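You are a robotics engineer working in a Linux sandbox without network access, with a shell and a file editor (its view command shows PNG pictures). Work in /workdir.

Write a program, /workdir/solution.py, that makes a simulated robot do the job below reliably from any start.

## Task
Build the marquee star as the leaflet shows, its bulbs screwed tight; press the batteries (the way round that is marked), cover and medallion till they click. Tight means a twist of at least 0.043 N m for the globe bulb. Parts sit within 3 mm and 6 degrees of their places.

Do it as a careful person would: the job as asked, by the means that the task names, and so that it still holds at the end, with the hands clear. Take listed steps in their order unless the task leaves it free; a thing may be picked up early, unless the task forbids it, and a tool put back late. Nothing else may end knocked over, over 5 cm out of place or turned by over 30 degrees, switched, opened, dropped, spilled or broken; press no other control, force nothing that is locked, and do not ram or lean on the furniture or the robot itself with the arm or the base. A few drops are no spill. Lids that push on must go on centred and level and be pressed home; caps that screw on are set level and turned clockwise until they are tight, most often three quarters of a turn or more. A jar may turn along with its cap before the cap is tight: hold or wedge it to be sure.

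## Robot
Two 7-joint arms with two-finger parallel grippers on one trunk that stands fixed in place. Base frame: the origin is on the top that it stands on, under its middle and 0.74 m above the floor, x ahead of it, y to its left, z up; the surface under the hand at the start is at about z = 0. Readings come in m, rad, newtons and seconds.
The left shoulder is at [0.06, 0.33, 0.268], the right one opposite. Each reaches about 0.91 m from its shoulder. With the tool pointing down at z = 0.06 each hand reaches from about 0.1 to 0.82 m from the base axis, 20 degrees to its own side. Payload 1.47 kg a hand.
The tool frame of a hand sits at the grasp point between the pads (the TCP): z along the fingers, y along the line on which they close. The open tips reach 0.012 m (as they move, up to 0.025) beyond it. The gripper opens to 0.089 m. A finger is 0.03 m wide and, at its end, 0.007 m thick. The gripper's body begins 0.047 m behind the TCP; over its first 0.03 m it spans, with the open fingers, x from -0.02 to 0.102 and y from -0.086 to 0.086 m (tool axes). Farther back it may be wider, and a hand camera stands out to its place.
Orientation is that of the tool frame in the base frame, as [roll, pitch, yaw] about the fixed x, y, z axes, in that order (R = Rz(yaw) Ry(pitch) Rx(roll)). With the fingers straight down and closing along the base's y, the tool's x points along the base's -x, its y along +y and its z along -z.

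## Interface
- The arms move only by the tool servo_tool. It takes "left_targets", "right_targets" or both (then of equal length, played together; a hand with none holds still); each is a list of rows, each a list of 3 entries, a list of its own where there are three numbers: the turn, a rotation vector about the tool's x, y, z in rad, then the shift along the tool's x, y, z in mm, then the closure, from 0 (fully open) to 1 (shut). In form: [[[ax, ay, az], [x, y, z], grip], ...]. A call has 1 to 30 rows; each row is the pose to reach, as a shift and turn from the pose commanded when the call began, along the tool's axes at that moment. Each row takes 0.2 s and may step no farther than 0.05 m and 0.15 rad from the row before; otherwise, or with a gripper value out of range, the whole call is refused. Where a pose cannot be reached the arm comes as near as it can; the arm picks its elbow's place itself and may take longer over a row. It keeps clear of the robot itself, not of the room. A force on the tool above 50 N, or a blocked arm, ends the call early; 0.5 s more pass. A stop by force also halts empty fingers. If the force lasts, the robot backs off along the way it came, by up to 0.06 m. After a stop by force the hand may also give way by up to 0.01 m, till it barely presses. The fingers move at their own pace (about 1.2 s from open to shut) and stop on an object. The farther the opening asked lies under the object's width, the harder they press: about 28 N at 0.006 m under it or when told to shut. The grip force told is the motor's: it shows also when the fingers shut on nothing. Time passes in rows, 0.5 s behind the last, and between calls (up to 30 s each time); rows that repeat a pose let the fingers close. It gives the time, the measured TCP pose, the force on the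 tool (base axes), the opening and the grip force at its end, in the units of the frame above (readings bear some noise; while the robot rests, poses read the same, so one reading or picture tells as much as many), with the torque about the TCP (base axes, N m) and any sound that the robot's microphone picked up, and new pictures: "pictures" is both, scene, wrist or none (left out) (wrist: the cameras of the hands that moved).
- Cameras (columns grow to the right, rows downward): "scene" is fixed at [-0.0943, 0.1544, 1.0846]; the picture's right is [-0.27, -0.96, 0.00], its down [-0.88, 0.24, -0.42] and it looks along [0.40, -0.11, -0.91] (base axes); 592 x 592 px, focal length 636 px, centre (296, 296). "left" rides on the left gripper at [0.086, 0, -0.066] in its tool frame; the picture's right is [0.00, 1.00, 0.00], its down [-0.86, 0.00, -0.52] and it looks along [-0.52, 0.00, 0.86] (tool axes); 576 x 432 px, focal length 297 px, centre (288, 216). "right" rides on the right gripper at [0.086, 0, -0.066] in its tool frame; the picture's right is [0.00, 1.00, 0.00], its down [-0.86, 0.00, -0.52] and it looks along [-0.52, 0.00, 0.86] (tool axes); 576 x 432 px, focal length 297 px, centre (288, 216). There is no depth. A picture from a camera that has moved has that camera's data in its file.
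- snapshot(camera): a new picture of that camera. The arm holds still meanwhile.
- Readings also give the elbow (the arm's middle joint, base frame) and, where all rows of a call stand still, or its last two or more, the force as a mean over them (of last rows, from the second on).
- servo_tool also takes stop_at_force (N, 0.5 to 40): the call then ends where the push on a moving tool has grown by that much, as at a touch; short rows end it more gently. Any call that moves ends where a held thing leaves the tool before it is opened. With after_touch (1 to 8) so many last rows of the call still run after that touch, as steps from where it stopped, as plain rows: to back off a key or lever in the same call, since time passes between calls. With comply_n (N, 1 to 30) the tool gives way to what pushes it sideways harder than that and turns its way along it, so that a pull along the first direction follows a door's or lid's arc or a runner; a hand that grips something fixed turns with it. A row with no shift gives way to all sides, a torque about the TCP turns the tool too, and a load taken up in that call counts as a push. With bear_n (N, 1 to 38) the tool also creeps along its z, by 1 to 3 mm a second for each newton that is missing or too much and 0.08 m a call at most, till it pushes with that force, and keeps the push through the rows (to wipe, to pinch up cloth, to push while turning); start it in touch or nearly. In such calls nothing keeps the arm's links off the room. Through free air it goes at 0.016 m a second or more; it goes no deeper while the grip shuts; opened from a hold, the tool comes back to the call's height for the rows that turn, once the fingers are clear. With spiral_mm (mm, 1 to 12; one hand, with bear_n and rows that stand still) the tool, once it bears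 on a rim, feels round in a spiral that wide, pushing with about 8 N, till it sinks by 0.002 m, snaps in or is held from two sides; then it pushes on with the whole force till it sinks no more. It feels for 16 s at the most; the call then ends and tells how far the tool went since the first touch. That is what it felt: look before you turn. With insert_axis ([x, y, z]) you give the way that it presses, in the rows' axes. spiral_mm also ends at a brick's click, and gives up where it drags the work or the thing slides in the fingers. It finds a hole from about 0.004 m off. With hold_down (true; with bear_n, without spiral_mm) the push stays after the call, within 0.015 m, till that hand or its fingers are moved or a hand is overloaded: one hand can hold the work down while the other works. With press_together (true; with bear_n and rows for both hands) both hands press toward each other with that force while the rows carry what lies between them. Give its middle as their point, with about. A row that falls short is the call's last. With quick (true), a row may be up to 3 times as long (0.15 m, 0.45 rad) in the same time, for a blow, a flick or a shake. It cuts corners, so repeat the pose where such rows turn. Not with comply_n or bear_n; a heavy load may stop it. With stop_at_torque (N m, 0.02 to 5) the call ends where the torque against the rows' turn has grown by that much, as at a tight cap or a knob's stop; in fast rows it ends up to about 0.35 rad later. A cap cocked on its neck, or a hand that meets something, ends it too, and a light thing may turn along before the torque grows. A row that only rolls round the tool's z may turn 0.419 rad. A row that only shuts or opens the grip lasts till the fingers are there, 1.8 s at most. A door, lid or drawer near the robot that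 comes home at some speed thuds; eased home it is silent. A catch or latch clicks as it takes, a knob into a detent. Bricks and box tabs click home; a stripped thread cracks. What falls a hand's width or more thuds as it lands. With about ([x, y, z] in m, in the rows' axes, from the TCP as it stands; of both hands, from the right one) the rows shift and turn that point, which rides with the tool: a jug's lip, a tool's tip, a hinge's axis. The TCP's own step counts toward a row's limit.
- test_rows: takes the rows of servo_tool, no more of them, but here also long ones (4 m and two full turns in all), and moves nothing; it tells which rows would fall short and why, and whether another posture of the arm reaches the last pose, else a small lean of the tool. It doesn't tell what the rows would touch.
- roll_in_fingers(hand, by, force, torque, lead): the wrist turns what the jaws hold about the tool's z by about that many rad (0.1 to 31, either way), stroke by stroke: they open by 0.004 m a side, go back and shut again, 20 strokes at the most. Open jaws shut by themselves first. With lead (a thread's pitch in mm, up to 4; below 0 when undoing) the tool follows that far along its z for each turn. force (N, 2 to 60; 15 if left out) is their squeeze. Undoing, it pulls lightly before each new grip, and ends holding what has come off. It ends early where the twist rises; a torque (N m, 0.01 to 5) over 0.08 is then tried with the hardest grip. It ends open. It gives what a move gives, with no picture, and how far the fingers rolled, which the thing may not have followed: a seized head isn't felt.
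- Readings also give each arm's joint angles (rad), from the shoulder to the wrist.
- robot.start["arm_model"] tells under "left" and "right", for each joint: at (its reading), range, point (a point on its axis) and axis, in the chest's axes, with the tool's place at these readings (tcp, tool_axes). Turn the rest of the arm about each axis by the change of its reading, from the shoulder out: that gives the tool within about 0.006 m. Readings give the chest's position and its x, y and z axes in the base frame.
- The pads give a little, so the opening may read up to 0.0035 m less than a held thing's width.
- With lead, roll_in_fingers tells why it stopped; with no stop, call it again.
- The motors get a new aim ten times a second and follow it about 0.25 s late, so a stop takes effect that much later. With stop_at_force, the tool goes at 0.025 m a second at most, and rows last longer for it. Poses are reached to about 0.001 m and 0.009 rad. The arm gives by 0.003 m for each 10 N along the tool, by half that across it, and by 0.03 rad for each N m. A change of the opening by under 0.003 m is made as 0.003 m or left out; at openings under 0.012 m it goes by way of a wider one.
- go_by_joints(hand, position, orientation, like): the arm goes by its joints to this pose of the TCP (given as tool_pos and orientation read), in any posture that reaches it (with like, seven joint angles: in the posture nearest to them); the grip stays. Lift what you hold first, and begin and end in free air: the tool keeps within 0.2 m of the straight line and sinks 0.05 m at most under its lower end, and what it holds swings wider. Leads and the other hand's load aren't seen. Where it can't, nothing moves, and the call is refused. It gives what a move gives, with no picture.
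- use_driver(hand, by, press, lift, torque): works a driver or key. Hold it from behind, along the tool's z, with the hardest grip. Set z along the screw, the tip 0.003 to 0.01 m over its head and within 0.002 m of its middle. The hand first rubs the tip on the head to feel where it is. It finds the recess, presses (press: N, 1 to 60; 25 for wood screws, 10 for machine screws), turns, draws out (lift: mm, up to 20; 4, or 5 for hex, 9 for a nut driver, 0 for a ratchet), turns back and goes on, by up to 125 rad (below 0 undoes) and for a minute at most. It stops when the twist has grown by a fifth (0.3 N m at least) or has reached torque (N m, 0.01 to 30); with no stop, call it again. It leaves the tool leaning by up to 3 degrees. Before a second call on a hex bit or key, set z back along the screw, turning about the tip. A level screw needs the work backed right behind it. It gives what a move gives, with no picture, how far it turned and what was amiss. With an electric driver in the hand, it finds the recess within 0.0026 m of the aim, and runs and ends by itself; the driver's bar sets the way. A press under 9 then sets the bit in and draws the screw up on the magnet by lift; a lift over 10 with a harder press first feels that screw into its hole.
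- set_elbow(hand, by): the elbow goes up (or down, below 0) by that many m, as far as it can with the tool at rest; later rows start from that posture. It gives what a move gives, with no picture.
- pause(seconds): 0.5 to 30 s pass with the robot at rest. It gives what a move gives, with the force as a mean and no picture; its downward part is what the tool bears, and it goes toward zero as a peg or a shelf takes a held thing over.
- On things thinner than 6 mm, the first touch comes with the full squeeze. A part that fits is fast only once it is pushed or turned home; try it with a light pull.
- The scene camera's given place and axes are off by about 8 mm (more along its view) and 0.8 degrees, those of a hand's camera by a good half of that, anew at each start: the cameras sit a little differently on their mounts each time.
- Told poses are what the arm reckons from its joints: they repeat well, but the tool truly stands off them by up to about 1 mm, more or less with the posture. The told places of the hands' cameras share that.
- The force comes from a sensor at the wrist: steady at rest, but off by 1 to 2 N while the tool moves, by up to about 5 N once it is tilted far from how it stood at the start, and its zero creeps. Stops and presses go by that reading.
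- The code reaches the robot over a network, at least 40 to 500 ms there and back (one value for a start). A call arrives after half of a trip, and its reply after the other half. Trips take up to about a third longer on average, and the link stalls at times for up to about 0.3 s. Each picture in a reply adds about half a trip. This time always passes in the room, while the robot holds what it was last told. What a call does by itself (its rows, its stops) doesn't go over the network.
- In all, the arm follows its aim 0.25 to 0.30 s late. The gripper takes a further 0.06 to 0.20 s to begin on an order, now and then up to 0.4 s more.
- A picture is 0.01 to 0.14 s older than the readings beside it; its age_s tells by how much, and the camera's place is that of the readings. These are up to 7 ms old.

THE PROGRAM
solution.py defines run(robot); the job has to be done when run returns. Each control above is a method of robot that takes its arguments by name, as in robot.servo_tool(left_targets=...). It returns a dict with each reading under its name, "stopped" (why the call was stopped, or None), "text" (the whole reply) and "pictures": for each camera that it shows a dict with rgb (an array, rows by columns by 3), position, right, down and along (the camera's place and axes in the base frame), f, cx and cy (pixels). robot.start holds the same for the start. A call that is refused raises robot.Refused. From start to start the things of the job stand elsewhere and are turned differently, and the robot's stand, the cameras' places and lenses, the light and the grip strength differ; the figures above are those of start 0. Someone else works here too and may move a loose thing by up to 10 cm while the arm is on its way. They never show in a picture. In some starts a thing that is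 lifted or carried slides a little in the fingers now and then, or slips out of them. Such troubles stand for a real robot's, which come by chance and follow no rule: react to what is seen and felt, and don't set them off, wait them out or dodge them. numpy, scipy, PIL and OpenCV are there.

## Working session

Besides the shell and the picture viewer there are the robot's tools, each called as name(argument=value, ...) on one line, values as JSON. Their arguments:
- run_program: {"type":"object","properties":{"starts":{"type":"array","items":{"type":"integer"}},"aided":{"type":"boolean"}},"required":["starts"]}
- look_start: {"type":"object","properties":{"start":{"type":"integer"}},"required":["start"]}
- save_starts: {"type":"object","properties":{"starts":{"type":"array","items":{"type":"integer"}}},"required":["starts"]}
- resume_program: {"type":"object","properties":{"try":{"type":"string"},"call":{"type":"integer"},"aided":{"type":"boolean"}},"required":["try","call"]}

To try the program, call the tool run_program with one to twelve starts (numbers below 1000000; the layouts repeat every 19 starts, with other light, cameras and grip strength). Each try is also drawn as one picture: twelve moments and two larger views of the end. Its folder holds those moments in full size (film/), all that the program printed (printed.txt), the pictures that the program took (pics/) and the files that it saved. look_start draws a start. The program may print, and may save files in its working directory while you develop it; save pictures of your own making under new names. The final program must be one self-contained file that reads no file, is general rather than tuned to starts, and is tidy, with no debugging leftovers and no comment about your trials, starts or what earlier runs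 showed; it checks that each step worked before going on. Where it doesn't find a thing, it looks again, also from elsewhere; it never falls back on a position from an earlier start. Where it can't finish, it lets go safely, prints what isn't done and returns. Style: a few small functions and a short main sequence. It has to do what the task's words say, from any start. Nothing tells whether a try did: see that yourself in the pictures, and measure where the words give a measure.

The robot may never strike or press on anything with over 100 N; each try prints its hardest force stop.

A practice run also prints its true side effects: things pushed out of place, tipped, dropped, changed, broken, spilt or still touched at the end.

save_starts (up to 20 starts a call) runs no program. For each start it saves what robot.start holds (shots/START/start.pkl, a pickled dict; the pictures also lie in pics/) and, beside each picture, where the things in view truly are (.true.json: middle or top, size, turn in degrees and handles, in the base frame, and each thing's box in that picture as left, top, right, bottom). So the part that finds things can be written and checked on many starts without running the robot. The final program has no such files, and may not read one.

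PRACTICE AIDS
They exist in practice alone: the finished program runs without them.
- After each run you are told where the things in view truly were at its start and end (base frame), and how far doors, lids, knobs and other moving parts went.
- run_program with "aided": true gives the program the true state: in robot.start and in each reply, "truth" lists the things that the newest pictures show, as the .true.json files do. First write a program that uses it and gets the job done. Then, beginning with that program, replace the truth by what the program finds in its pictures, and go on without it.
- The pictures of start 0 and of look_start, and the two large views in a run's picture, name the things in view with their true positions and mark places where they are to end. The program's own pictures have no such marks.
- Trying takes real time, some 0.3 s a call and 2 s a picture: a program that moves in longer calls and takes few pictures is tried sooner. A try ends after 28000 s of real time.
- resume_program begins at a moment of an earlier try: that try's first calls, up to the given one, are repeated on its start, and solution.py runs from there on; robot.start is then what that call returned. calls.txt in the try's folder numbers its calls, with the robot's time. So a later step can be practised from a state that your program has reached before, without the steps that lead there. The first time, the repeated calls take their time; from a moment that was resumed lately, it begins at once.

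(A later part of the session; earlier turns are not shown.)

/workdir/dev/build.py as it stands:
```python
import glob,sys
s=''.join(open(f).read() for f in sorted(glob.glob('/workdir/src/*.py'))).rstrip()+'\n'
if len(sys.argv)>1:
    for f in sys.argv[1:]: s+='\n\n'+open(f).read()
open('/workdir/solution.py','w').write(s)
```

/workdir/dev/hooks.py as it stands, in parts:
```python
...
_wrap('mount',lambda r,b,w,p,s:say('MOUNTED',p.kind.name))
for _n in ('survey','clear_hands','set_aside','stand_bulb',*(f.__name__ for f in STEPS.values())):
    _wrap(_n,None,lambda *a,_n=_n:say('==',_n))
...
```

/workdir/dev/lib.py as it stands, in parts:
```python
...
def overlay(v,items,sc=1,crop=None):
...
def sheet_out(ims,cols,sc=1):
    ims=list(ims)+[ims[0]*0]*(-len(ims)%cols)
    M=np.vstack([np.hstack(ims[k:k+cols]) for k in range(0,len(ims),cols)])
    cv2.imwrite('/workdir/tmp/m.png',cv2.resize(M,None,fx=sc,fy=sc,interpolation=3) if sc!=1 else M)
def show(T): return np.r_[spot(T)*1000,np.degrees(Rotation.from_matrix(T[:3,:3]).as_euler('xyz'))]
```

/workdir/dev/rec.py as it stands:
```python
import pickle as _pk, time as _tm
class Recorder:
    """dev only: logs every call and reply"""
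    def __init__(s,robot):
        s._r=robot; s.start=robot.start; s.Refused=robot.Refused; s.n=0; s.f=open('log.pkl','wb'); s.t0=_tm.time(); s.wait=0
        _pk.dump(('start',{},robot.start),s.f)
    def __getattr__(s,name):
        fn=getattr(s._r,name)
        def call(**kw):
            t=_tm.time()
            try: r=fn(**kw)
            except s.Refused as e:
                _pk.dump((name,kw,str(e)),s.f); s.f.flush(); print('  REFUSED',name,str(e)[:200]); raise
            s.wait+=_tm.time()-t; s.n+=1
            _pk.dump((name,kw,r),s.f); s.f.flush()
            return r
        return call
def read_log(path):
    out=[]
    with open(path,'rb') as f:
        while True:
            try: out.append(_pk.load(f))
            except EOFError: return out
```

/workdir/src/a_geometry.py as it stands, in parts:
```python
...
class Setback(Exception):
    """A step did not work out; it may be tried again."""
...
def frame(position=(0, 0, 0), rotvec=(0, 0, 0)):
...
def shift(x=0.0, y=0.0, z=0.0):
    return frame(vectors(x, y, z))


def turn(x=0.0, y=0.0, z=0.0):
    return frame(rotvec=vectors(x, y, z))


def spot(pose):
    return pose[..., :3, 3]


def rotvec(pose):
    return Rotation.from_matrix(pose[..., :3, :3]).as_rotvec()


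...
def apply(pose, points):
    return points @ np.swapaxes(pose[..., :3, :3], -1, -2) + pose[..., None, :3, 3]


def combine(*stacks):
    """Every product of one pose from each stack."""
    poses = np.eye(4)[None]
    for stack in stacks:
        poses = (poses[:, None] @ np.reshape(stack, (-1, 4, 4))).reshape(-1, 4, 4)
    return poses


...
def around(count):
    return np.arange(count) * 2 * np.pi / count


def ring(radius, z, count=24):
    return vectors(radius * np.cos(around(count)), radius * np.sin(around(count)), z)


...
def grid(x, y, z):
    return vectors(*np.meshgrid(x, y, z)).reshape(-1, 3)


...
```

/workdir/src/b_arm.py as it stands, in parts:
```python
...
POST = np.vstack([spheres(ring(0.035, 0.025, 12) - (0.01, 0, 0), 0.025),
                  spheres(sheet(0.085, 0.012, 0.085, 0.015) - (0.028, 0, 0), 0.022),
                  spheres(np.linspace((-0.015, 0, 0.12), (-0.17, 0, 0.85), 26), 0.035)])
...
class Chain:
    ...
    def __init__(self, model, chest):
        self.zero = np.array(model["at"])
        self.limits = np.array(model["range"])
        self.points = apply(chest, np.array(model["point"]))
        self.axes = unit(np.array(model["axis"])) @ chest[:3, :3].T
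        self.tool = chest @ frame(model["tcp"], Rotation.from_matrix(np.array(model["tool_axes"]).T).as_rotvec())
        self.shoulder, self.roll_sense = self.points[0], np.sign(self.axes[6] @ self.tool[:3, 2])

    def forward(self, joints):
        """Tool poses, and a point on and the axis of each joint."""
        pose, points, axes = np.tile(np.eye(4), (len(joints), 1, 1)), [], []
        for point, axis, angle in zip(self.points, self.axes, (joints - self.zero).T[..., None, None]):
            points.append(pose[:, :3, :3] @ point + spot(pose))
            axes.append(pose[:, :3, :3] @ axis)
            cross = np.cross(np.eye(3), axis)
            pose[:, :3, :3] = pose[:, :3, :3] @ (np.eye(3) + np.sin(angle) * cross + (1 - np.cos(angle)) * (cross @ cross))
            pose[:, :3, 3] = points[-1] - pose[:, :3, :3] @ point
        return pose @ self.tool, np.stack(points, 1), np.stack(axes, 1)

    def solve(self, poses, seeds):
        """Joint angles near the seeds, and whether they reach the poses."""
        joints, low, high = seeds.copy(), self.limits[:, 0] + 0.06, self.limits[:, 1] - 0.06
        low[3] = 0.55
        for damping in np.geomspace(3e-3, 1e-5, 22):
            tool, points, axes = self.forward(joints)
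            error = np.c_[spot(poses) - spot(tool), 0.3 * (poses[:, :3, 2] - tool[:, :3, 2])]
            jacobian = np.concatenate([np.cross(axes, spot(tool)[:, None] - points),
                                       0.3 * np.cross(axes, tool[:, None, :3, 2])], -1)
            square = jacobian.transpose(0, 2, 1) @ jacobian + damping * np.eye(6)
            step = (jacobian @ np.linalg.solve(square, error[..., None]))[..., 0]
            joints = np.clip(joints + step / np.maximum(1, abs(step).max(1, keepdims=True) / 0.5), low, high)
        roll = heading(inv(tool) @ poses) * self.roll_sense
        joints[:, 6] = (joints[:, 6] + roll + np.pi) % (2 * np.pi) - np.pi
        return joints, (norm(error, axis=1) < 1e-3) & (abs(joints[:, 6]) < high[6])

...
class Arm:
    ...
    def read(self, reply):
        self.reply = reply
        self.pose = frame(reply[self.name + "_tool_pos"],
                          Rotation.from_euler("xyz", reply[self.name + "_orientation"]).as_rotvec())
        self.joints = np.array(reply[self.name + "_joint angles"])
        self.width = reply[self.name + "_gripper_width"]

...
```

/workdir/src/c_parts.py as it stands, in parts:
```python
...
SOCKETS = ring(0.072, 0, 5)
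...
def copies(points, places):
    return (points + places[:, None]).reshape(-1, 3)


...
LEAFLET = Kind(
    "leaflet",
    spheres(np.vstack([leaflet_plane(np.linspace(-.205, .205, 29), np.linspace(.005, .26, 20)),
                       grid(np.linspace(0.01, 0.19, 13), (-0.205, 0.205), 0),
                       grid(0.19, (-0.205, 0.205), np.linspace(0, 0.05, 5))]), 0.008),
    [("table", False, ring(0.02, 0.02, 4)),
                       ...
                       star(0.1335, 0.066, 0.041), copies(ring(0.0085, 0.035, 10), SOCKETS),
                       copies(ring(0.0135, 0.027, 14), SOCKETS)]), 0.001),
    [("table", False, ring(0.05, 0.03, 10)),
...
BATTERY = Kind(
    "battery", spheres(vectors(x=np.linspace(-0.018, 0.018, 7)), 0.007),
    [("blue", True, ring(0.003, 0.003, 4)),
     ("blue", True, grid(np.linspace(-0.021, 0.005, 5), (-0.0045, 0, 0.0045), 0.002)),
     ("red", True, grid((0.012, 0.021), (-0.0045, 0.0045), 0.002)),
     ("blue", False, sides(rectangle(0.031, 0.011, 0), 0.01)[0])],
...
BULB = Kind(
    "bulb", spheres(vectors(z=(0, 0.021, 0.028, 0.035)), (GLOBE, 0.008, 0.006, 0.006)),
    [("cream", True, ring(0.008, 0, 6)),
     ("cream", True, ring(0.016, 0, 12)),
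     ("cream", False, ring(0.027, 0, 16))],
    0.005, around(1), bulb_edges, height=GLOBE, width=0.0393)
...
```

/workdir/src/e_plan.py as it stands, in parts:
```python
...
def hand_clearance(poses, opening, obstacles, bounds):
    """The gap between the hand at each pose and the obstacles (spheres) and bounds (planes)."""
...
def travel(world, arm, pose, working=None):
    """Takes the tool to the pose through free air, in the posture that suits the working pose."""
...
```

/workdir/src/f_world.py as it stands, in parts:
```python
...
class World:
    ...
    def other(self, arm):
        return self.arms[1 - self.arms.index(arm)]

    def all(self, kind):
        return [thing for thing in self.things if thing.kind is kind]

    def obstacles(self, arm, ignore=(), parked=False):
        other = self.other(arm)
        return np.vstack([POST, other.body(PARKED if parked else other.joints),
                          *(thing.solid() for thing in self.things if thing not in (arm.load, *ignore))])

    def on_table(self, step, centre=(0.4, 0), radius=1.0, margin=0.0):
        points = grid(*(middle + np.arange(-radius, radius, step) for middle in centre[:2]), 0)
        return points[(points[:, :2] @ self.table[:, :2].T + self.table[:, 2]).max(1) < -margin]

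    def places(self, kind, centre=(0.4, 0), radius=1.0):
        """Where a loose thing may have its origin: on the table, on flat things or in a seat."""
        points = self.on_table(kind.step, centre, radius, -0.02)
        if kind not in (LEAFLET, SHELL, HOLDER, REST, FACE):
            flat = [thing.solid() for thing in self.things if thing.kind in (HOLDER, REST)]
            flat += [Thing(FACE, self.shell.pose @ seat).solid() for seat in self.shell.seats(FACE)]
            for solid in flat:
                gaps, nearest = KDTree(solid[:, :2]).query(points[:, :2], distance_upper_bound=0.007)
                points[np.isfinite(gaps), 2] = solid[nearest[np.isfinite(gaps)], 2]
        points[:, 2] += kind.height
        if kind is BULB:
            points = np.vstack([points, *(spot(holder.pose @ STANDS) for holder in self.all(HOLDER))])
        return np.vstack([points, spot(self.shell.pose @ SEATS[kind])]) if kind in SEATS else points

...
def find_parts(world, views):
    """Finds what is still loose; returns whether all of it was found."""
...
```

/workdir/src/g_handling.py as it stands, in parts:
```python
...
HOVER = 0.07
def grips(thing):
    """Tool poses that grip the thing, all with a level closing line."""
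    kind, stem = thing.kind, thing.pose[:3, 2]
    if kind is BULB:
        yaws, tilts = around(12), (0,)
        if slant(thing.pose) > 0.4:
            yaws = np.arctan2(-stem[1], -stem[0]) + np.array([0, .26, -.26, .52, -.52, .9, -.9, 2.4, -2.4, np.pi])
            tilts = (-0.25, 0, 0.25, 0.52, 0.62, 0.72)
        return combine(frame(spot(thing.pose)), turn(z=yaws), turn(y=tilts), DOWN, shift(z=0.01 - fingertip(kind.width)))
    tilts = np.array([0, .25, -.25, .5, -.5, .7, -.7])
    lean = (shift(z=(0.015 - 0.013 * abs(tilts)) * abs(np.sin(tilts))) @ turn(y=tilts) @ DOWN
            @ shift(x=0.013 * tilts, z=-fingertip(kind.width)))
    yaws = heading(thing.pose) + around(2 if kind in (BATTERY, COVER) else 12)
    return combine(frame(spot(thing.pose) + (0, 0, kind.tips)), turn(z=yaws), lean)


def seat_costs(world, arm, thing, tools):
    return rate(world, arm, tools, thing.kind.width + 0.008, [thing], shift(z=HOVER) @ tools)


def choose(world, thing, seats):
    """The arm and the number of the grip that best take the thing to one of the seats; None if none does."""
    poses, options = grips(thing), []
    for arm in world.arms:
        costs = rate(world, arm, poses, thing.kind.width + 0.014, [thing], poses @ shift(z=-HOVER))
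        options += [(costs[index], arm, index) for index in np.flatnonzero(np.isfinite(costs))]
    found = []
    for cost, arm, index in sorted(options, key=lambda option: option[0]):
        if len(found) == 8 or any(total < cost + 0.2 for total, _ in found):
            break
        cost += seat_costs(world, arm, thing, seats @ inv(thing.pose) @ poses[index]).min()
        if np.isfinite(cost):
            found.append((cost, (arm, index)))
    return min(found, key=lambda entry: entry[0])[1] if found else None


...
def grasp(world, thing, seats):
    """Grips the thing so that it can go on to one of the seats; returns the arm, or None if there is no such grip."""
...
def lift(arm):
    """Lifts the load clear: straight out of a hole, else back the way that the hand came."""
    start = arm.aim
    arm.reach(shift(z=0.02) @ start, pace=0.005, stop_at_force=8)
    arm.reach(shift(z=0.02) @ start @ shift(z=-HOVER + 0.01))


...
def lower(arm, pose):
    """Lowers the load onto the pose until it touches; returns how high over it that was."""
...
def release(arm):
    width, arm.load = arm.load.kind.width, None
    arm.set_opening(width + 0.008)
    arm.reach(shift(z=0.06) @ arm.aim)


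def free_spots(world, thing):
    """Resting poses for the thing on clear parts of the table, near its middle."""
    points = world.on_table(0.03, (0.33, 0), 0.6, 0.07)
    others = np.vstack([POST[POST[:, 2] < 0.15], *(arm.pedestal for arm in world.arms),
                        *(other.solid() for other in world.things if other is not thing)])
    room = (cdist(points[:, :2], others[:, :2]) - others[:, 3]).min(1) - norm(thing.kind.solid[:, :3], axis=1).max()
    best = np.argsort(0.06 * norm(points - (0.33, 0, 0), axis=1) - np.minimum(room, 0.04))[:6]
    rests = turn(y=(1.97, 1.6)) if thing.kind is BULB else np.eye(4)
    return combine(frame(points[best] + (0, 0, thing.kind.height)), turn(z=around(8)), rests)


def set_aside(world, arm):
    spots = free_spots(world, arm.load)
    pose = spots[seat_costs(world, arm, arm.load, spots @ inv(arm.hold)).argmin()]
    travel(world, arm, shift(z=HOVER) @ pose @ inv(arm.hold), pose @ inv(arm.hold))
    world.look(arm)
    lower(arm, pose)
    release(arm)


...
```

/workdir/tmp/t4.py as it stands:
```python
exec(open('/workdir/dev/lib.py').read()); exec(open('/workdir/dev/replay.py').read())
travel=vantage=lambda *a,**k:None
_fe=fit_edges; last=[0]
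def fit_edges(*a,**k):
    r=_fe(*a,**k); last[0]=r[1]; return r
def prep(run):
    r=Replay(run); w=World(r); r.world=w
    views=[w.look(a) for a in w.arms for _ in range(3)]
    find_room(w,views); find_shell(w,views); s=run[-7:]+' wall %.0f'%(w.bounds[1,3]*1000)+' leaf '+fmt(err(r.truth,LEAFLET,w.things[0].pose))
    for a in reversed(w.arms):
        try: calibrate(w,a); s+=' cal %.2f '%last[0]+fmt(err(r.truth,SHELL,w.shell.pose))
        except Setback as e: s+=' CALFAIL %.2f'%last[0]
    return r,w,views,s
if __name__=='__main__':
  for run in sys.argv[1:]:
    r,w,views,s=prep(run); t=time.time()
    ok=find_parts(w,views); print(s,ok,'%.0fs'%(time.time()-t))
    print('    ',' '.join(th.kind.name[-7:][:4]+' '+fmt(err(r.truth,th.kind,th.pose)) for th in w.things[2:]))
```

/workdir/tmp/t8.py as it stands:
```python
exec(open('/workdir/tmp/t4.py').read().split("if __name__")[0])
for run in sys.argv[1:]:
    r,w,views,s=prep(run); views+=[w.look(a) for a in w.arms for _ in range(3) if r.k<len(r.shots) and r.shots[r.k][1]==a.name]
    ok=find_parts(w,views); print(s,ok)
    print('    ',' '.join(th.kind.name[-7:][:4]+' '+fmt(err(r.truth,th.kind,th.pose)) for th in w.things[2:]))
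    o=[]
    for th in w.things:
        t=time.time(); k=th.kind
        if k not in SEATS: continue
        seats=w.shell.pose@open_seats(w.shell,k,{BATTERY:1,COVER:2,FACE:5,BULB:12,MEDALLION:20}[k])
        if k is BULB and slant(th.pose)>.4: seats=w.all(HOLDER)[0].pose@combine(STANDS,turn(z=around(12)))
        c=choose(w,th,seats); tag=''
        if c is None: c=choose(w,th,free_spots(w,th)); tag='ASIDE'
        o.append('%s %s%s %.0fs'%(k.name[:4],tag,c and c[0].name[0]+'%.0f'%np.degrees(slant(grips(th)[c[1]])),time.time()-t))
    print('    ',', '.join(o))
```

View /workdir/start0/pics/000_scene.png

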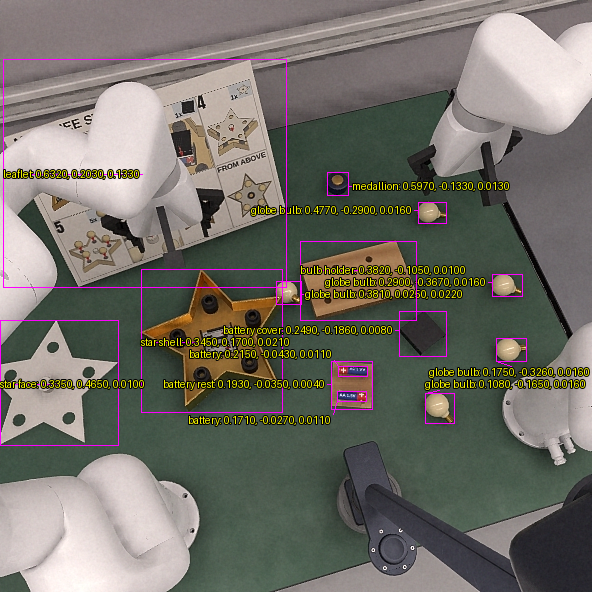

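```bash
cd /workdir && python - <<'E'
import re
def sub(f,a,b,n=1):
    s=open(f).read(); assert s.count(a)>=1,(f,a); open(f,'w').write(s.replace(a,b))
sub('src/b_arm.py','''        self.tool = chest @''','''        self.crosses = np.cross(np.eye(3), self.axes[:, None])
        self.tool = chest @''')
sub('src/b_arm.py','''        pose, points, axes = np.tile(np.eye(4), (len(joints), 1, 1)), [], []
        for point, axis, angle in zip(self.points, self.axes, (joints - self.zero).T[..., None, None]):
            points.append(pose[:, :3, :3] @ point + spot(pose))
            axes.append(pose[:, :3, :3] @ axis)
            cross = np.cross(np.eye(3), axis)
            pose[:, :3, :3] = pose[:, :3, :3] @ (np.eye(3) + np.sin(angle) * cross + (1 - np.cos(angle)) * (cross @ cross))
            pose[:, :3, 3] = points[-1] - pose[:, :3, :3] @ point
        return pose @ self.tool, np.stack(points, 1), np.stack(axes, 1)
''','''        angles, poses = (joints - self.zero)[..., None, None], np.tile(np.eye(4), (len(joints), 7, 1, 1))
        bends = np.sin(angles) * self.crosses + (1 - np.cos(angles)) * (self.crosses @ self.crosses)
        poses[..., :3, :3] += bends
        poses[..., :3, 3:] = -bends @ self.points[..., None]
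        for index in range(1, 7):
            poses[:, index] = poses[:, index - 1] @ poses[:, index]
        points, axes = ((poses[..., :3, :3] @ rays[..., None])[..., 0] for rays in (self.points, self.axes))
        return poses[:, 6] @ self.tool, points + spot(poses), axes
''')
sub('src/b_arm.py','''            jacobian = np.concatenate([np.cross(axes, spot(tool)[:, None] - points),
                                       0.3 * np.cross(axes, tool[:, None, :3, 2])], -1)
''','''            if abs(error).max(initial=0) < 1e-5:
                break
            jacobian = np.concatenate([np.cross(axes, spot(tool)[:, None] - points),
                                       0.3 * np.cross(axes, tool[:, None, :3, 2])], -1)
''')
sub('src/g_handling.py','[0, .26, -.26, .52, -.52, .9, -.9, 2.4, -2.4, np.pi]','[0, .26, -.26, .52, -.52, .9, -.9, 1.2, -1.2, 1.95, -1.95, 2.4, -2.4, np.pi]')
sub('src/g_handling.py','''    return combine(frame(spot(thing.pose) + (0, 0, kind.tips)), turn(z=yaws), lean)
''','''    along = (0, 0.007, -0.007, 0.014, -0.014) if kind is BATTERY else 0
    return combine(frame(spot(thing.pose) + (0, 0, kind.tips)), turn(z=yaws), shift(x=along), lean)
''')
sub('src/g_handling.py','''        options += [(costs[index]''','''        costs += 20 * norm((spot(poses) - spot(thing.pose))[:, :2], axis=1)
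        options += [(costs[index]''')
sub('src/c_parts.py','''copies(ring(0.0135, 0.027, 14), SOCKETS)]), 0.001),''','''copies(ring(0.0135, 0.027, 14), SOCKETS),
                       grid(np.linspace(-0.025, 0.025, 11), (-0.0277, 0.0277), 0.0203)]), 0.001),''')
sub('src/f_world.py','''        points = self.on_table(kind.step, centre, radius, -0.02)''','''        points = self.on_table(kind.step, centre, radius, 0.05 if kind is LEAFLET else -0.02)''')
E
export OMP_NUM_THREADS=1 OPENBLAS_NUM_THREADS=1
(python tmp/t8.py runs/009_start{0,1,2,3,4} > tmp/o1.txt 2>&1 &  python tmp/t8.py runs/009_start{5,6,7,12,13} > tmp/o2.txt 2>&1; wait); cat tmp/o1.txt tmp/o2.txt
```

```text
_start0 wall 795 leaf 3/0/1 cal 0.99 0/-0/0 cal 0.98 0/0/0 True
     face 4/-1/-1 hold 2/-1/180 ry r 1/0/1 batt 2/0/1 batt 3/0/1 cove 1/0/-0 dall 1/-0/0 bulb 1/0/157/1 bulb 0/2/-78/9 bulb 0/-1/-153/1 bulb 1/0/159/1 bulb 1/0/-156/1
     face l0 0s, batt r0 0s, batt r0 0s, cove l0 0s, meda r0 0s, bulb l30 2s, bulb ASIDENone 1s, bulb r30 3s, bulb r30 2s, bulb l41 2s
_start1 wall 828 leaf 2/-0/0 cal 1.00 1/0/-0 cal 1.00 1/-0/-0 True
     face 1/-1/-0 hold 2/-1/179 ry r 2/0/0 batt 2/0/1 batt 4/0/-4 cove 1/-1/-0 dall 3/-0/0 bulb 2/-4/0/0 bulb 1/-2/158/-1 bulb 4/-2/179/1 bulb 3/-1/154/8 bulb 4/-0/167/0
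     face r0 0s, batt l40 1s, batt l14 1s, cove r14 0s, meda r0 0s, bulb r0 0s, bulb ASIDEr0 1s, bulb r30 1s, bulb r30 1s, bulb r30 2s
_start2 wall 746 leaf 6/0/-0 cal 1.00 1/0/-0 cal 1.00 1/-0/-0 True
     face 2/-1/1 hold 4/-1/-180 ry r 1/0/2 batt 2/0/1 batt 2/0/0 cove 2/-1/-0 dall 2/-0/0 bulb 1/-1/-157/-1 bulb 2/-2/-160/-7 bulb 1/-0/157/1 bulb 1/-1/-154/-1 bulb 1/1/172/8
     face l0 0s, batt r0 0s, batt r0 0s, cove r0 0s, meda l0 1s, bulb r30 2s, bulb l30 2s, bulb ASIDEr0 1s, bulb l30 2s, bulb ASIDEl14 1s
_start3 wall 497 leaf 4/0/-1 cal 1.00 1/0/-1 cal 1.00 1/0/-1 True
     face 2/-1/-1 hold 2/-1/177 ry r 1/0/1 batt 2/0/0 batt 2/0/0 cove 0/-1/0 dall 1/-0/0 bulb 1/1/-162/2 bulb 2/-0/161/3 bulb 1/2/20/0 bulb 1/0/161/-0 bulb 2/-0/-157/-0
     face r29 0s, batt l0 0s, batt l0 0s, cove r0 0s, meda l14 1s, bulb l30 2s, bulb r30 3s, bulb ASIDEl14 3s, bulb l30 2s, bulb ASIDEr0 1s
_start4 wall 747 leaf 2/0/0 cal 1.00 0/-0/1 cal 0.96 1/0/-1 True
     face 3/-1/-1 hold 4/-1/180 ry r 3/0/-1 batt 3/0/-1 batt 3/0/-1 cove 0/1/0 dall 2/-0/0 bulb 1/0/179/-3 bulb 3/1/-153/-5 bulb 1/1/165/2 bulb 0/1/156/-0 bulb 1/1/161/4
     face l0 1s, batt r0 0s, batt r0 0s, cove l14 0s, meda l14 0s, bulb r36 2s, bulb r30 2s, bulb ASIDEr0 1s, bulb r41 2s, bulb ASIDEr0 3s
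_start5 wall 755 leaf 4/0/1 cal 0.94 1/-0/0 cal 1.00 0/0/-0 True
     face 2/-0/1 hold 4/-1/-180 ry r 2/0/-0 batt 2/0/1 batt 2/0/0 cove 1/-0/-0 dall 1/-0/0 bulb 2/1/159/-1 bulb 2/2/-154/24 bulb 2/1/175/3 bulb 1/-1/159/1 bulb 2/-0/177/1
     face l0 0s, batt r0 0s, batt r0 0s, cove r14 0s, meda l29 1s, bulb l30 2s, bulb ASIDEl0 2s, bulb l30 2s, bulb l30 1s, bulb r30 3s
_start6 wall 794 leaf 8/-0/1 cal 1.00 1/0/-0 cal 1.00 2/0/-0 True
     face 1/-1/-1 hold 2/-1/-180 ry r 2/0/2 batt 3/0/-2 batt 1/0/1 cove 2/0/0 dall 1/-0/0 bulb 1/-0/74/-1 bulb 2/-2/106/2 bulb 3/7/-153/32 bulb 1/-2/154/1 bulb 2/-0/158/-4
     face l0 0s, batt l0 0s, batt r0 1s, cove r0 0s, meda r0 0s, bulb r41 1s, bulb ASIDEr0 4s, bulb ASIDEr0 2s, bulb l30 2s, bulb r30 2s
_start7 wall 795 leaf 4/-0/2 cal 1.00 0/0/-0 cal 1.00 1/-0/0 True
     face 4/-1/2 hold 2/-1/-180 ry r 2/0/2 batt 2/0/1 batt 1/0/2 cove 2/0/89 dall 3/-0/0 bulb 3/0/-155/1 bulb 1/0/159/1 bulb 0/1/-153/6 bulb 1/-1/159/-8 bulb 2/0/-155/1
     face l14 0s, batt l0 0s, batt l0 0s, cove r14 0s, meda r0 0s, bulb r30 1s, bulb r30 2s, bulb l30 3s, bulb l14 1s, bulb ASIDEr14 1s
start12 wall 805 leaf 5/0/2 cal 1.00 1/-0/1 cal 1.00 1/-0/0 True
     face 1/-0/-1 hold 2/-1/-180 ry r 2/-0/2 batt 1/0/4 batt 1/0/-5 cove 1/-1/0 dall 2/-0/0 bulb 1/-2/-179/0 bulb 2/-2/-158/1 bulb 1/-1/-153/4 bulb 1/0/-154/1 bulb 1/-2/155/-0
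     face l0 0s, batt r40 0s, batt r0 1s, cove r0 0s, meda l14 0s, bulb l30 2s, bulb l30 2s, bulb ASIDEl0 2s, bulb r41 1s, bulb r30 1s
start13 wall 747 leaf 5/-0/0 cal 1.00 1/-0/-1 cal 1.00 1/-0/-0 True
     face 3/-1/-0 hold 4/-1/-180 ry r 3/-0/2 batt 2/0/1 batt 3/0/-0 cove 1/-1/0 dall 1/-0/0 bulb 1/-1/-161/3 bulb 1/-0/-160/-3 bulb 2/-3/160/0 bulb 1/-1/-161/3 bulb 2/1/-179/0
     face l14 1s, batt r0 0s, batt r0 0s, cove r0 0s, meda l0 1s, bulb r30 2s, bulb r30 2s, bulb r30 2s, bulb r41 1s, bulb ASIDEl14 1s
```

```bash
cd /workdir && export OMP_NUM_THREADS=1 OPENBLAS_NUM_THREADS=1; cat > tmp/t10.py <<'E'
exec(open('/workdir/tmp/t4.py').read().split("if __name__")[0])
r,w,views,s=prep('runs/009_start0'); find_parts(w,views)
th=[b for b in w.all(BULB) if abs(spot(b.pose)[1]-0.029)<0.02][0]
print(show(th.pose), th.pose[:3,2], [t for t in r.truth if t['name']=='globe bulb' and abs(t['centre'][1]-.025)<.01])
P=grips(th); arm=w.arms[1]
ob=np.vstack([w.obstacles(arm,[th],parked=True),arm.pedestal])
for op in (0.014,0.008):
  print((hand_clearance(P,BULB.width+op,ob,w.bounds)*1000).reshape(-1,6).T)
ims=[overlay(v,[(BULB,th.pose)],5,400) for v in views]
sheet_out(ims,3)
E
python tmp/t10.py
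```

```text
[ 388.2   29.4   19.     0.    57.8 -145.5] [-0.7 -0.5  0.5] [{'name': 'globe bulb', 'centre': [0.381, 0.025, 0.022], 'size': [0.04, 0.04, 0.06], 'yaw': 111.0, 'tilt': 115, 'foot_top_z': [-0.012, 0.057]}]
[[-1.  -1.  -1.  -1.  -1.   3.9 -1.  12.3  1.   1.1  8.8  0.7 -1.  -1. ]
 [-1.  -1.  -1.  -1.  -1.   4.8  0.7 13.2  1.   1.1 13.  -0.7  0.3 -1. ]
 [-1.  -1.  -1.  -1.  -1.  -0.4  0.7  9.1  1.   1.1 12.3 -1.   0.9 -1. ]
 [-1.  -1.  -1.  -1.  -1.  -1.   0.7  3.8  1.  -1.   5.9 -1.   2.  -1. ]
 [-1.  -1.  -1.  -1.  -1.  -1.   0.7  0.8  0.7 -1.   4.1 -1.   1.8 -1. ]
 [-1.  -1.  -1.  -1.  -1.  -1.   0.  -1.   0.  -1.   2.6 -1.   1.3 -1. ]]
[[-1.  -1.  -1.  -1.  -1.   2.  -1.   9.8  4.   3.7  6.1 -0.2 -1.  -1. ]
 [-1.  -1.  -1.  -1.  -1.   2.5  3.5 10.7  4.   4.1 10.5 -0.7 -0.9 -1. ]
 [-1.  -1.  -1.  -1.  -1.  -1.   2.2  6.3  3.9  3.7  9.6 -1.  -0.8 -1. ]
 [-1.  -1.  -1.  -1.  -1.  -1.   2.3  1.8  1.9 -1.   4.3 -1.  -0.3 -1. ]
 [-1.  -1.  -1.  -1.  -1.  -1.   1.1 -1.   0.7 -1.   2.6 -1.  -0.4 -1. ]
 [-1.  -1.  -1.  -1.  -1.  -1.   0.  -1.   0.  -1.   1.2 -1.  -0.6 -1. ]]
```

View /workdir/tmp/m.png

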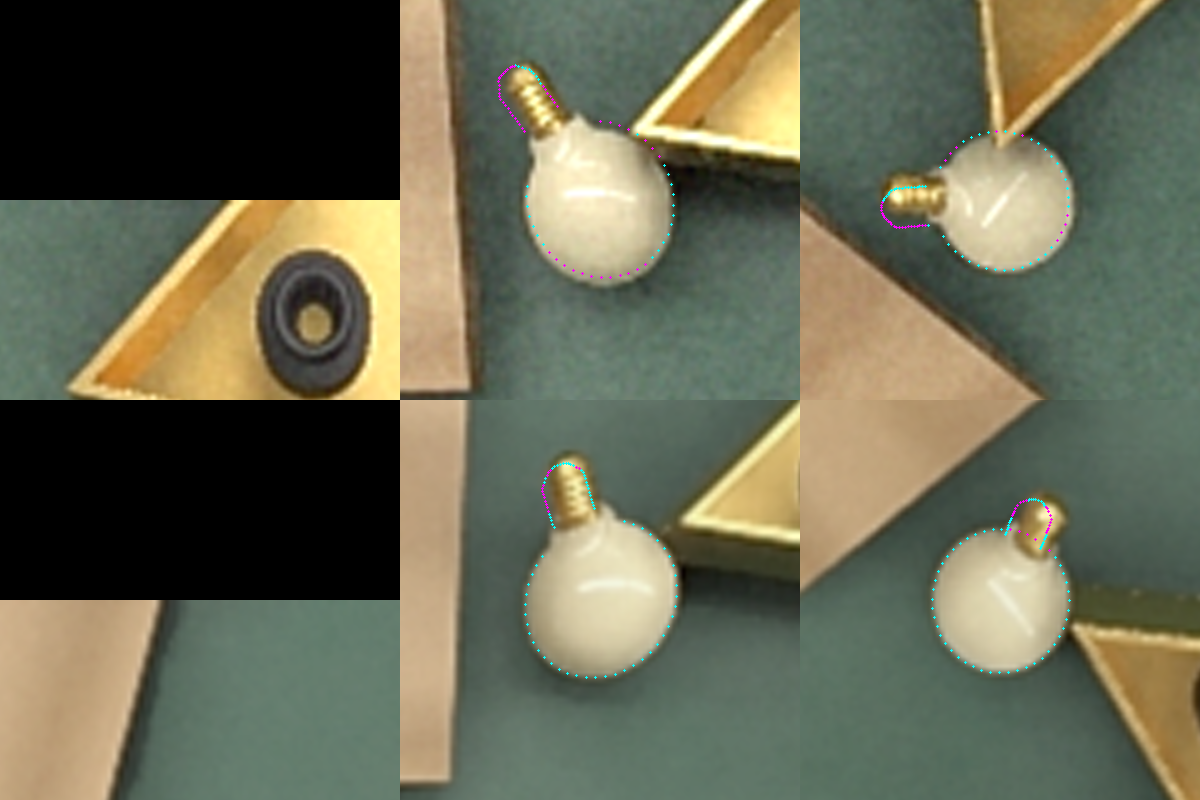

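```bash
cd /workdir && cat > tmp/sub.py <<'E'
def sub(f,a,b):
    f='/workdir/'+f
    s=open(f).read(); assert s.count(a)==1,(f,s.count(a),a); open(f,'w').write(s.replace(a,b))
def between_(f,a,b,new):
    f='/workdir/'+f
    s=open(f).read(); i=s.index(a); j=s.index(b,i) if b else len(s); open(f,'w').write(s[:i]+new+s[j:])
E
python - <<'E'
exec(open('/workdir/tmp/sub.py').read())
between_('src/g_handling.py','def free_spots',None,'''def free_spots(world, thing, rests):
    """Poses on clear parts of the table, near its middle, in which the thing touches it when it is turned so."""
    points, solid = world.on_table(0.03, (0.33, 0), 0.6, 0.07), thing.kind.solid
    others = np.vstack([POST[POST[:, 2] < 0.15], *(arm.pedestal for arm in world.arms),
                        *(other.solid() for other in world.things if other is not thing)])
    room = (cdist(points[:, :2], others[:, :2]) - others[:, 3]).min(1) - norm(solid[:, :3], axis=1).max()
    best = np.argsort(0.06 * norm(points - (0.33, 0, 0), axis=1) - np.minimum(room, 0.04))[:6]
    heights = np.maximum(0, (solid[:, 3] - apply(rests, solid[:, :3])[..., 2]).max(-1))
    return combine(frame(points[best]), turn(z=around(8)), shift(z=heights) @ rests)


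def as_it_is(thing):
    return frame(rotvec=rotvec(thing.pose))


def set_down(world, arm, spots):
    pose = spots[seat_costs(world, arm, arm.load, spots @ inv(arm.hold)).argmin()]
    travel(world, arm, shift(z=HOVER) @ pose @ inv(arm.hold), pose @ inv(arm.hold))
    lower(arm, pose)
    release(arm)


def shift_one(world, things):
    """Moves one of the things to a better spot; a bulb, if that can be done, with its stem lowered."""
    for rests in (lambda thing: turn(y=(1.97, 1.6)) if thing.kind is BULB else np.eye(4), as_it_is):
        for thing in things:
            spots = free_spots(world, thing, rests(thing))
            arm = grasp(world, thing, spots)
            if arm:
                lift(arm)
                return set_down(world, arm, spots)
    raise Setback(f"no hand can take the {things[0].kind.name}")


def fetch(world, things, seats):
    """Picks up one of the things for one of the seats; where no arm can do both, by way of a better spot."""
    if not things:
        raise Setback("a part is missing")
    for _ in range(4):
        for thing in things:
            arm = grasp(world, thing, seats)
            if arm:
                lift(arm)
                return arm
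        shift_one(world, things)
    raise Setback(f"no hand can take the {things[0].kind.name} to its place")


''')
sub('src/h_job.py','set_aside(world, arm)','set_down(world, arm, free_spots(world, arm.load, as_it_is(arm.load)))')
sub('dev/hooks.py',"'set_aside'","'shift_one'")
E
python dev/build.py dev/hooks.py
```

```text
(no output)
```

run_program(starts=[0], aided=true)

```text
start 0: the program ran to its end; ended at 1062 s after 489 calls; force stops 0; side effects: none; picture: runs/010_start0/film.png
truly, at the start (base frame, m): star shell middle [0.345, 0.17, 0.021], turned -90.0 degrees; star face middle [0.335, 0.465, 0.01], turned -175.0 degrees; battery middle [0.171, -0.027, 0.011], turned -110.0 degrees; battery middle [0.215, -0.043, 0.011], turned 70.0 degrees; battery cover middle [0.249, -0.186, 0.008], turned 22.0 degrees; globe bulb middle [0.477, -0.29, 0.016], turned -126.0 degrees; globe bulb middle [0.108, -0.165, 0.016], turned -127.0 degrees; globe bulb middle [0.29, -0.367, 0.016], turned -95.0 degrees; globe bulb middle [0.381, 0.025, 0.022], turned 111.0 degrees; globe bulb middle [0.175, -0.326, 0.016], turned -114.0 degrees; medallion middle [0.597, -0.133, 0.013], turned 59.0 degrees; leaflet middle [0.632, 0.203, 0.133], turned -83.0 degrees; bulb holder middle [0.382, -0.105, 0.01], turned -90.0 degrees; battery rest middle [0.193, -0.035, 0.004], turned -110.0 degrees
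truly, at the end (base frame, m): star shell middle [0.345, 0.171, 0.021], turned -90.0 degrees; star face middle [0.335, 0.465, 0.01], turned -175.0 degrees; battery middle [0.347, 0.171, 0.013], turned -90.0 degrees; battery middle [0.317, 0.171, 0.013], turned -90.0 degrees; battery cover middle [0.249, -0.186, 0.008], turned 22.0 degrees; globe bulb middle [0.108, -0.165, 0.016], turned -127.0 degrees; globe bulb middle [0.29, -0.367, 0.016], turned -95.0 degrees; globe bulb middle [0.175, -0.326, 0.016], turned -114.0 degrees; medallion middle [0.597, -0.133, 0.013], turned 59.0 degrees; bulb holder middle [0.382, -0.105, 0.01], turned -90.0 degrees; battery rest middle [0.193, -0.035, 0.004], turned -110.0 degrees
Setback: the right hand did not get there: None
Setback: the cover does not keep its place
Setback: the cover does not keep its place
Setback: the cover does not keep its place
Setback: the cover does not keep its place
Setback: the cover does not keep its place
Setback: the cover does not keep its place
Setback: the cover does not keep its place
Not done: cover, face, bulb, bulb, bulb, bulb, bulb, medallion
```

```bash
cd /workdir && head -70 runs/010_start0/dev.txt; tail -1 runs/010_start0/dev.txt; ls runs/010_start0 | head -50 | tr '\n' ' '
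```

```text
  2    3 == clear_hands
  6    7 == survey
 35   56 calibrated right 0.98 [331.8 169.9   0.    0.    0.    0.1]
 49   81 calibrated left 0.99 [332.  170.    0.    0.    0.    0.3]
 49   81 parts True leaflet 538 194 0; shell 332 170 0; face 332 478 0; holder 384 -104 0; battery rest 192 -36 0; battery 214 -45 11; battery 173 -28 11; cover 248 -187 -1; medallion 594 -133 0; bulb 115 -161 20; bulb 478 -282 19; bulb 174 -317 21; bulb 388 29 18; bulb 293 -359 21
 49   81 == fit_battery
 49   81 choose battery [213.9 -44.6  11. ] ('right', 35, 'tilt 0') 0.4s
 54  108   see battery True sup 0.75 [214.4 -43.9  11.1  -0.    0.   70.1] moved 1.2 err 1/0/0
 57  114   gripped w 14.0
 61  121   hold battery sup 0.96 change [ 1.  -0.2 -0.2 -0.   1.5 -0.2] err 1/0/0
 61  121   see shell True sup 1.00 [331.9 170.   -0.5  -0.    0.1   0. ] moved 0.5 err 0/-1/0
 64  125   hold battery sup 0.95 change [-0.2 -0.  -0.6 -0.  -0.5  0.4] err 1/1/-0
 64  125   see shell True sup 1.00 [332.  170.2  -0.7  -0.    0.1   0. ] moved 0.3 err 0/-1/0
 66  130     r {'stop_at_force': 3} z 38.2 w 14.0 F 0.5 0.0 -1.0 Tz -0.03 q7 2.65 row 11 (right hand): the force on the tool changed by as much as was asked;
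 66  130   lower: over seat 1.0
 71  138     r {'stop_at_force': 3} z 48.2 w 0.0 F 0.4 -0.1 0.3 Tz -0.01 q7 2.66 row 12 (right hand): the force on the tool changed by as much as was asked;
 72  141     r {'bear_n': 10} z 43.0 w 0.0 F -0.8 -3.6 9.9 Tz 0.0 q7 2.67  heard: snap
 72  141 MOUNTED battery
 73  142 SETBACK in fit_battery : the right hand did not get there: None
 73  142 == clear_hands
 77  149 == survey
114  217 parts True leaflet 538 194 0; shell 334 168 0; face 331 478 0; holder 384 -104 0; battery rest 193 -35 0; battery 172 -28 11; cover 248 -187 -1; medallion 594 -132 0; bulb 115 -161 19; bulb 478 -281 18; bulb 388 30 18; bulb 293 -359 19; bulb 174 -317 19
114  217 == fit_battery
114  217 choose battery [172.3 -27.7  11. ] ('left', 35, 'tilt 0') 0.4s
120  257   see battery True sup 0.75 [ 171.4  -27.4   10.8    0.    -0.  -109.9] moved 1.0 err 1/-0/0
123  263   gripped w 13.7
127  268   hold battery sup 0.95 change [-0.4  0.2  0.6 -0.  -0.1  0. ] err 0/-0/1
127  268   see shell True sup 1.00 [332.2 170.3  -0.1  -0.1   0.1   0.2] moved 2.6 err 0/-0/0
130  272   hold battery sup 0.97 change [ 0.9 -0.6 -1.5 -0.   0.7 -0.5] err 1/0/1
130  272   see shell True sup 1.00 [332.4 170.3  -0.2  -0.    0.2   0.2] moved 0.3 err 1/-0/0
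133  274   hold battery sup 0.97 change [ 0.4  0.1 -0.5  0.   0.3  0.1] err 2/1/-0
133  274   see shell True sup 1.00 [332.6 170.3  -0.2  -0.    0.1   0.2] moved 0.2 err 1/-0/0
135  279     l {'stop_at_force': 3} z 38.4 w 13.7 F -0.1 0.0 -0.1 Tz 0.02 q7 -1.04 row 11 (left hand): the force on the tool changed by as much as was asked; 
135  279   lower: over seat 1.4
140  287     l {'stop_at_force': 3} z 48.6 w 0.0 F -0.2 0.2 -0.1 Tz 0.0 q7 -1.07 row 12 (left hand): the force on the tool changed by as much as was asked; 
141  290     l {'bear_n': 10} z 43.8 w 0.0 F -2.0 2.0 9.9 Tz 0.01 q7 -1.07  heard: snap
141  290 MOUNTED battery
142  292 == fit_cover
142  292 choose cover [ 247.9 -186.9   -1.2] ('left', 7, 'tilt 0') 0.1s
145  298   see cover True sup 0.77 [ 249.2 -186.1   -1.    -0.     0.   112.2] moved 47.3 err 0/-1/-90
145  298 choose cover [ 249.2 -186.1   -1. ] ('left', 0, 'tilt 0') 0.1s
148  302   see cover True sup 0.94 [ 249.6 -186.4   -0.5    0.     0.  -158.1] moved 47.0 err 1/-1/-0
148  302 choose cover [ 249.6 -186.4   -0.5] ('left', 0, 'tilt 0') 0.1s
151  306   see cover True sup 0.75 [ 247.7 -187.1   -0.8    0.    -0.   -68. ] moved 47.2 err 2/-1/90
151  306 choose cover [ 247.7 -187.1   -0.8] ('left', 7, 'tilt 0') 0.1s
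154  311   see cover True sup 0.95 [ 249.5 -186.2   -0.7   -0.    -0.    22. ] moved 47.2 err 1/-1/0
154  311 choose cover [ 249.5 -186.2   -0.7] ('left', 7, 'tilt 0') 0.2s
157  316   see cover True sup 0.81 [ 249.1 -186.3   -0.8   -0.     0.   112. ] moved 47.1 err 0/-1/90
157  316 SETBACK in fit_cover : the cover does not keep its place
157  316 == clear_hands
161  323 == survey
190  378 parts True leaflet 538 194 0; shell 334 169 0; face 332 478 0; holder 384 -104 0; battery rest 192 -36 0; cover 248 -187 -1; medallion 594 -132 0; bulb 115 -161 20; bulb 478 -281 18; bulb 388 30 18; bulb 293 -359 19; bulb 174 -317 19
190  378 == fit_cover
190  378 choose cover [ 248.1 -186.7   -0.7] ('left', 7, 'tilt 0') 0.2s
196  416   see cover True sup 0.83 [ 249.2 -186.2   -0.9   -0.     0.   112. ] moved 47.3 err 0/-1/90
196  416 choose cover [ 249.2 -186.2   -0.9] ('left', 0, 'tilt 0') 0.2s
200  421   see cover True sup 0.91 [ 249.5 -186.2   -0.8    0.     0.  -158.1] moved 47.1 err 1/-1/-0
200  421 choose cover [ 249.5 -186.2   -0.8] ('left', 0, 'tilt 0') 0.2s
204  427   see cover True sup 0.78 [ 249.1 -186.2   -0.7    0.    -0.   -68. ] moved 47.2 err 0/-1/90
204  427 choose cover [ 249.1 -186.2   -0.7] ('left', 7, 'tilt 0') 0.1s
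208  432   see cover True sup 0.95 [ 249.5 -186.    -0.5   -0.    -0.    22. ] moved 47.2 err 0/-0/0
208  432 choose cover [ 249.5 -186.    -0.5] ('left', 7, 'tilt 0') 0.1s
212  438   see cover True sup 0.81 [ 248.8 -186.4   -0.5   -0.     0.   112. ] moved 47.1 err 0/-0/-90
212  438 SETBACK in fit_cover : the cover does not keep its place
212  438 == clear_hands
216  447 == survey
252  508 parts True leaflet 538 194 0; shell 334 169 0; face 331 478 0; holder 384 -104 0; battery rest 193 -36 0; cover 248 -187 -1; medallion 594 -132 0; bulb 115 -160 19; bulb 478 -281 18; bulb 388 30 18; bulb 174 -317 19; bulb 293 -359 18
252  508 == fit_cover
252  508 choose cover [ 248.2 -186.8   -0.9] ('left', 7, 'tilt 0') 0.1s
258  542   see cover True sup 0.76 [ 249.  -186.2   -1.    -0.     0.   112.1] moved 47.2 err 0/-1/-90
489 1061 END real 1134 cpu 293
calls.txt dev.txt film film.png log.pkl pics printed.txt solution.py v054_battery.jpg v061_held.jpg v061_shell.jpg v064_held.jpg v064_shell.jpg v120_battery.jpg v127_held.jpg v127_shell.jpg v130_held.jpg v130_shell.jpg v133_held.jpg v133_shell.jpg v145_cover.jpg v148_cover.jpg v151_cover.jpg v154_cover.jpg v157_cover.jpg v196_cover.jpg v200_cover.jpg v204_cover.jpg v208_cover.jpg v212_cover.jpg v258_cover.jpg v261_cover.jpg v264_cover.jpg v267_cover.jpg v270_cover.jpg v309_cover.jpg v312_cover.jpg v315_cover.jpg v318_cover.jpg v321_cover.jpg v360_cover.jpg v363_cover.jpg v366_cover.jpg v369_cover.jpg v372_cover.jpg v411_cover.jpg v415_cover.jpg v419_cover.jpg v423_cover.jpg v427_cover.jpg 
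```

```bash
cd /workdir && python - <<'E'
import cv2,numpy as np
d='runs/010_start0/'
ims=[cv2.imread(d+f)[250:800,250:900] for f in ('v145_cover.jpg','v148_cover.jpg','v054_battery.jpg','v064_held.jpg')]
cv2.imwrite('tmp/m.png',np.vstack([np.hstack(ims[:2]),np.hstack(ims[2:])]))
exec(open('dev/rec.py').read())
L=read_log(d+'log.pkl')
for n in (71,72,73,74):
    name,kw,r=L[n]; print(n,name,{k:v for k,v in kw.items() if 'targets' not in k},[np.round(np.r_[x[0],x[1],x[2]],2) for x in list(kw.values())[0][-1:]],r['right_tool_pos'],r['right_wrist_force'])
print(L[72][2]['text'])
E
```

```text
71 servo_tool {'stop_at_force': 3} [array([ 0.,  0.,  0., -0.,  0., 20.,  1.])] [0.3171, 0.1704, 0.0482] [0.4, -0.1, 0.3]
72 servo_tool {'bear_n': 10} [array([0., 0., 0., 0., 0., 0., 1.])] [0.3179, 0.1708, 0.043] [-0.8, -3.6, 9.9]
73 servo_tool {} [array([  0.,   0.,   0.,  -0.,   0., -70.,   1.])] [0.3168, 0.17, 0.1065] [0.3, -0.2, -0.4]
74 servo_tool {} [array([0., 0., 0., 0., 0., 0., 0.])] [0.3169, 0.1704, 0.1066] [0.1, -0.3, 0.1]
time: 141.2
left_tool_pos: [0.5107, 0.1125, 0.8219]
left_orientation: [2.142, 0.686, 1.503]
left_wrist_force: [-0.7, -1.1, -0.9]
left_mean force: [-0.76, -1.08, -0.81]
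left_wrist_torque: [0.0, -0.13, 0.17]
left_gripper_width: 0.0887
left_grip_force: 0.0
left_joint angles: [0.36, 0.005, 0.087, 0.789, 0.005, 1.208, 2.337]
left_elbow: [0.1089, 0.3069, 0.561]
right_tool_pos: [0.3179, 0.1708, 0.043]
right_orientation: [-3.136, 0.002, -1.571]
right_wrist_force: [-0.8, -3.6, 9.9]
right_mean force: [-0.48, -2.74, 7.81]
right_wrist_torque: [-0.13, 0.05, 0.0]
right_gripper_width: 0.0
right_grip_force: 21.5
right_joint angles: [1.11, 0.552, -0.014, 1.852, 0.005, 0.735, 2.665]
right_elbow: [0.1489, -0.153, 0.4901]
right joints allow a turn about the tool's z of: [0.873, -6.283]
chest position: [-0.0001, 0.0001, 0.2681]
chest axes: [[1.0, 0.0, 0.0001], [0.0, 1.0, 0.0001], [-0.0001, -0.0001, 1.0]]
heard: snap
```

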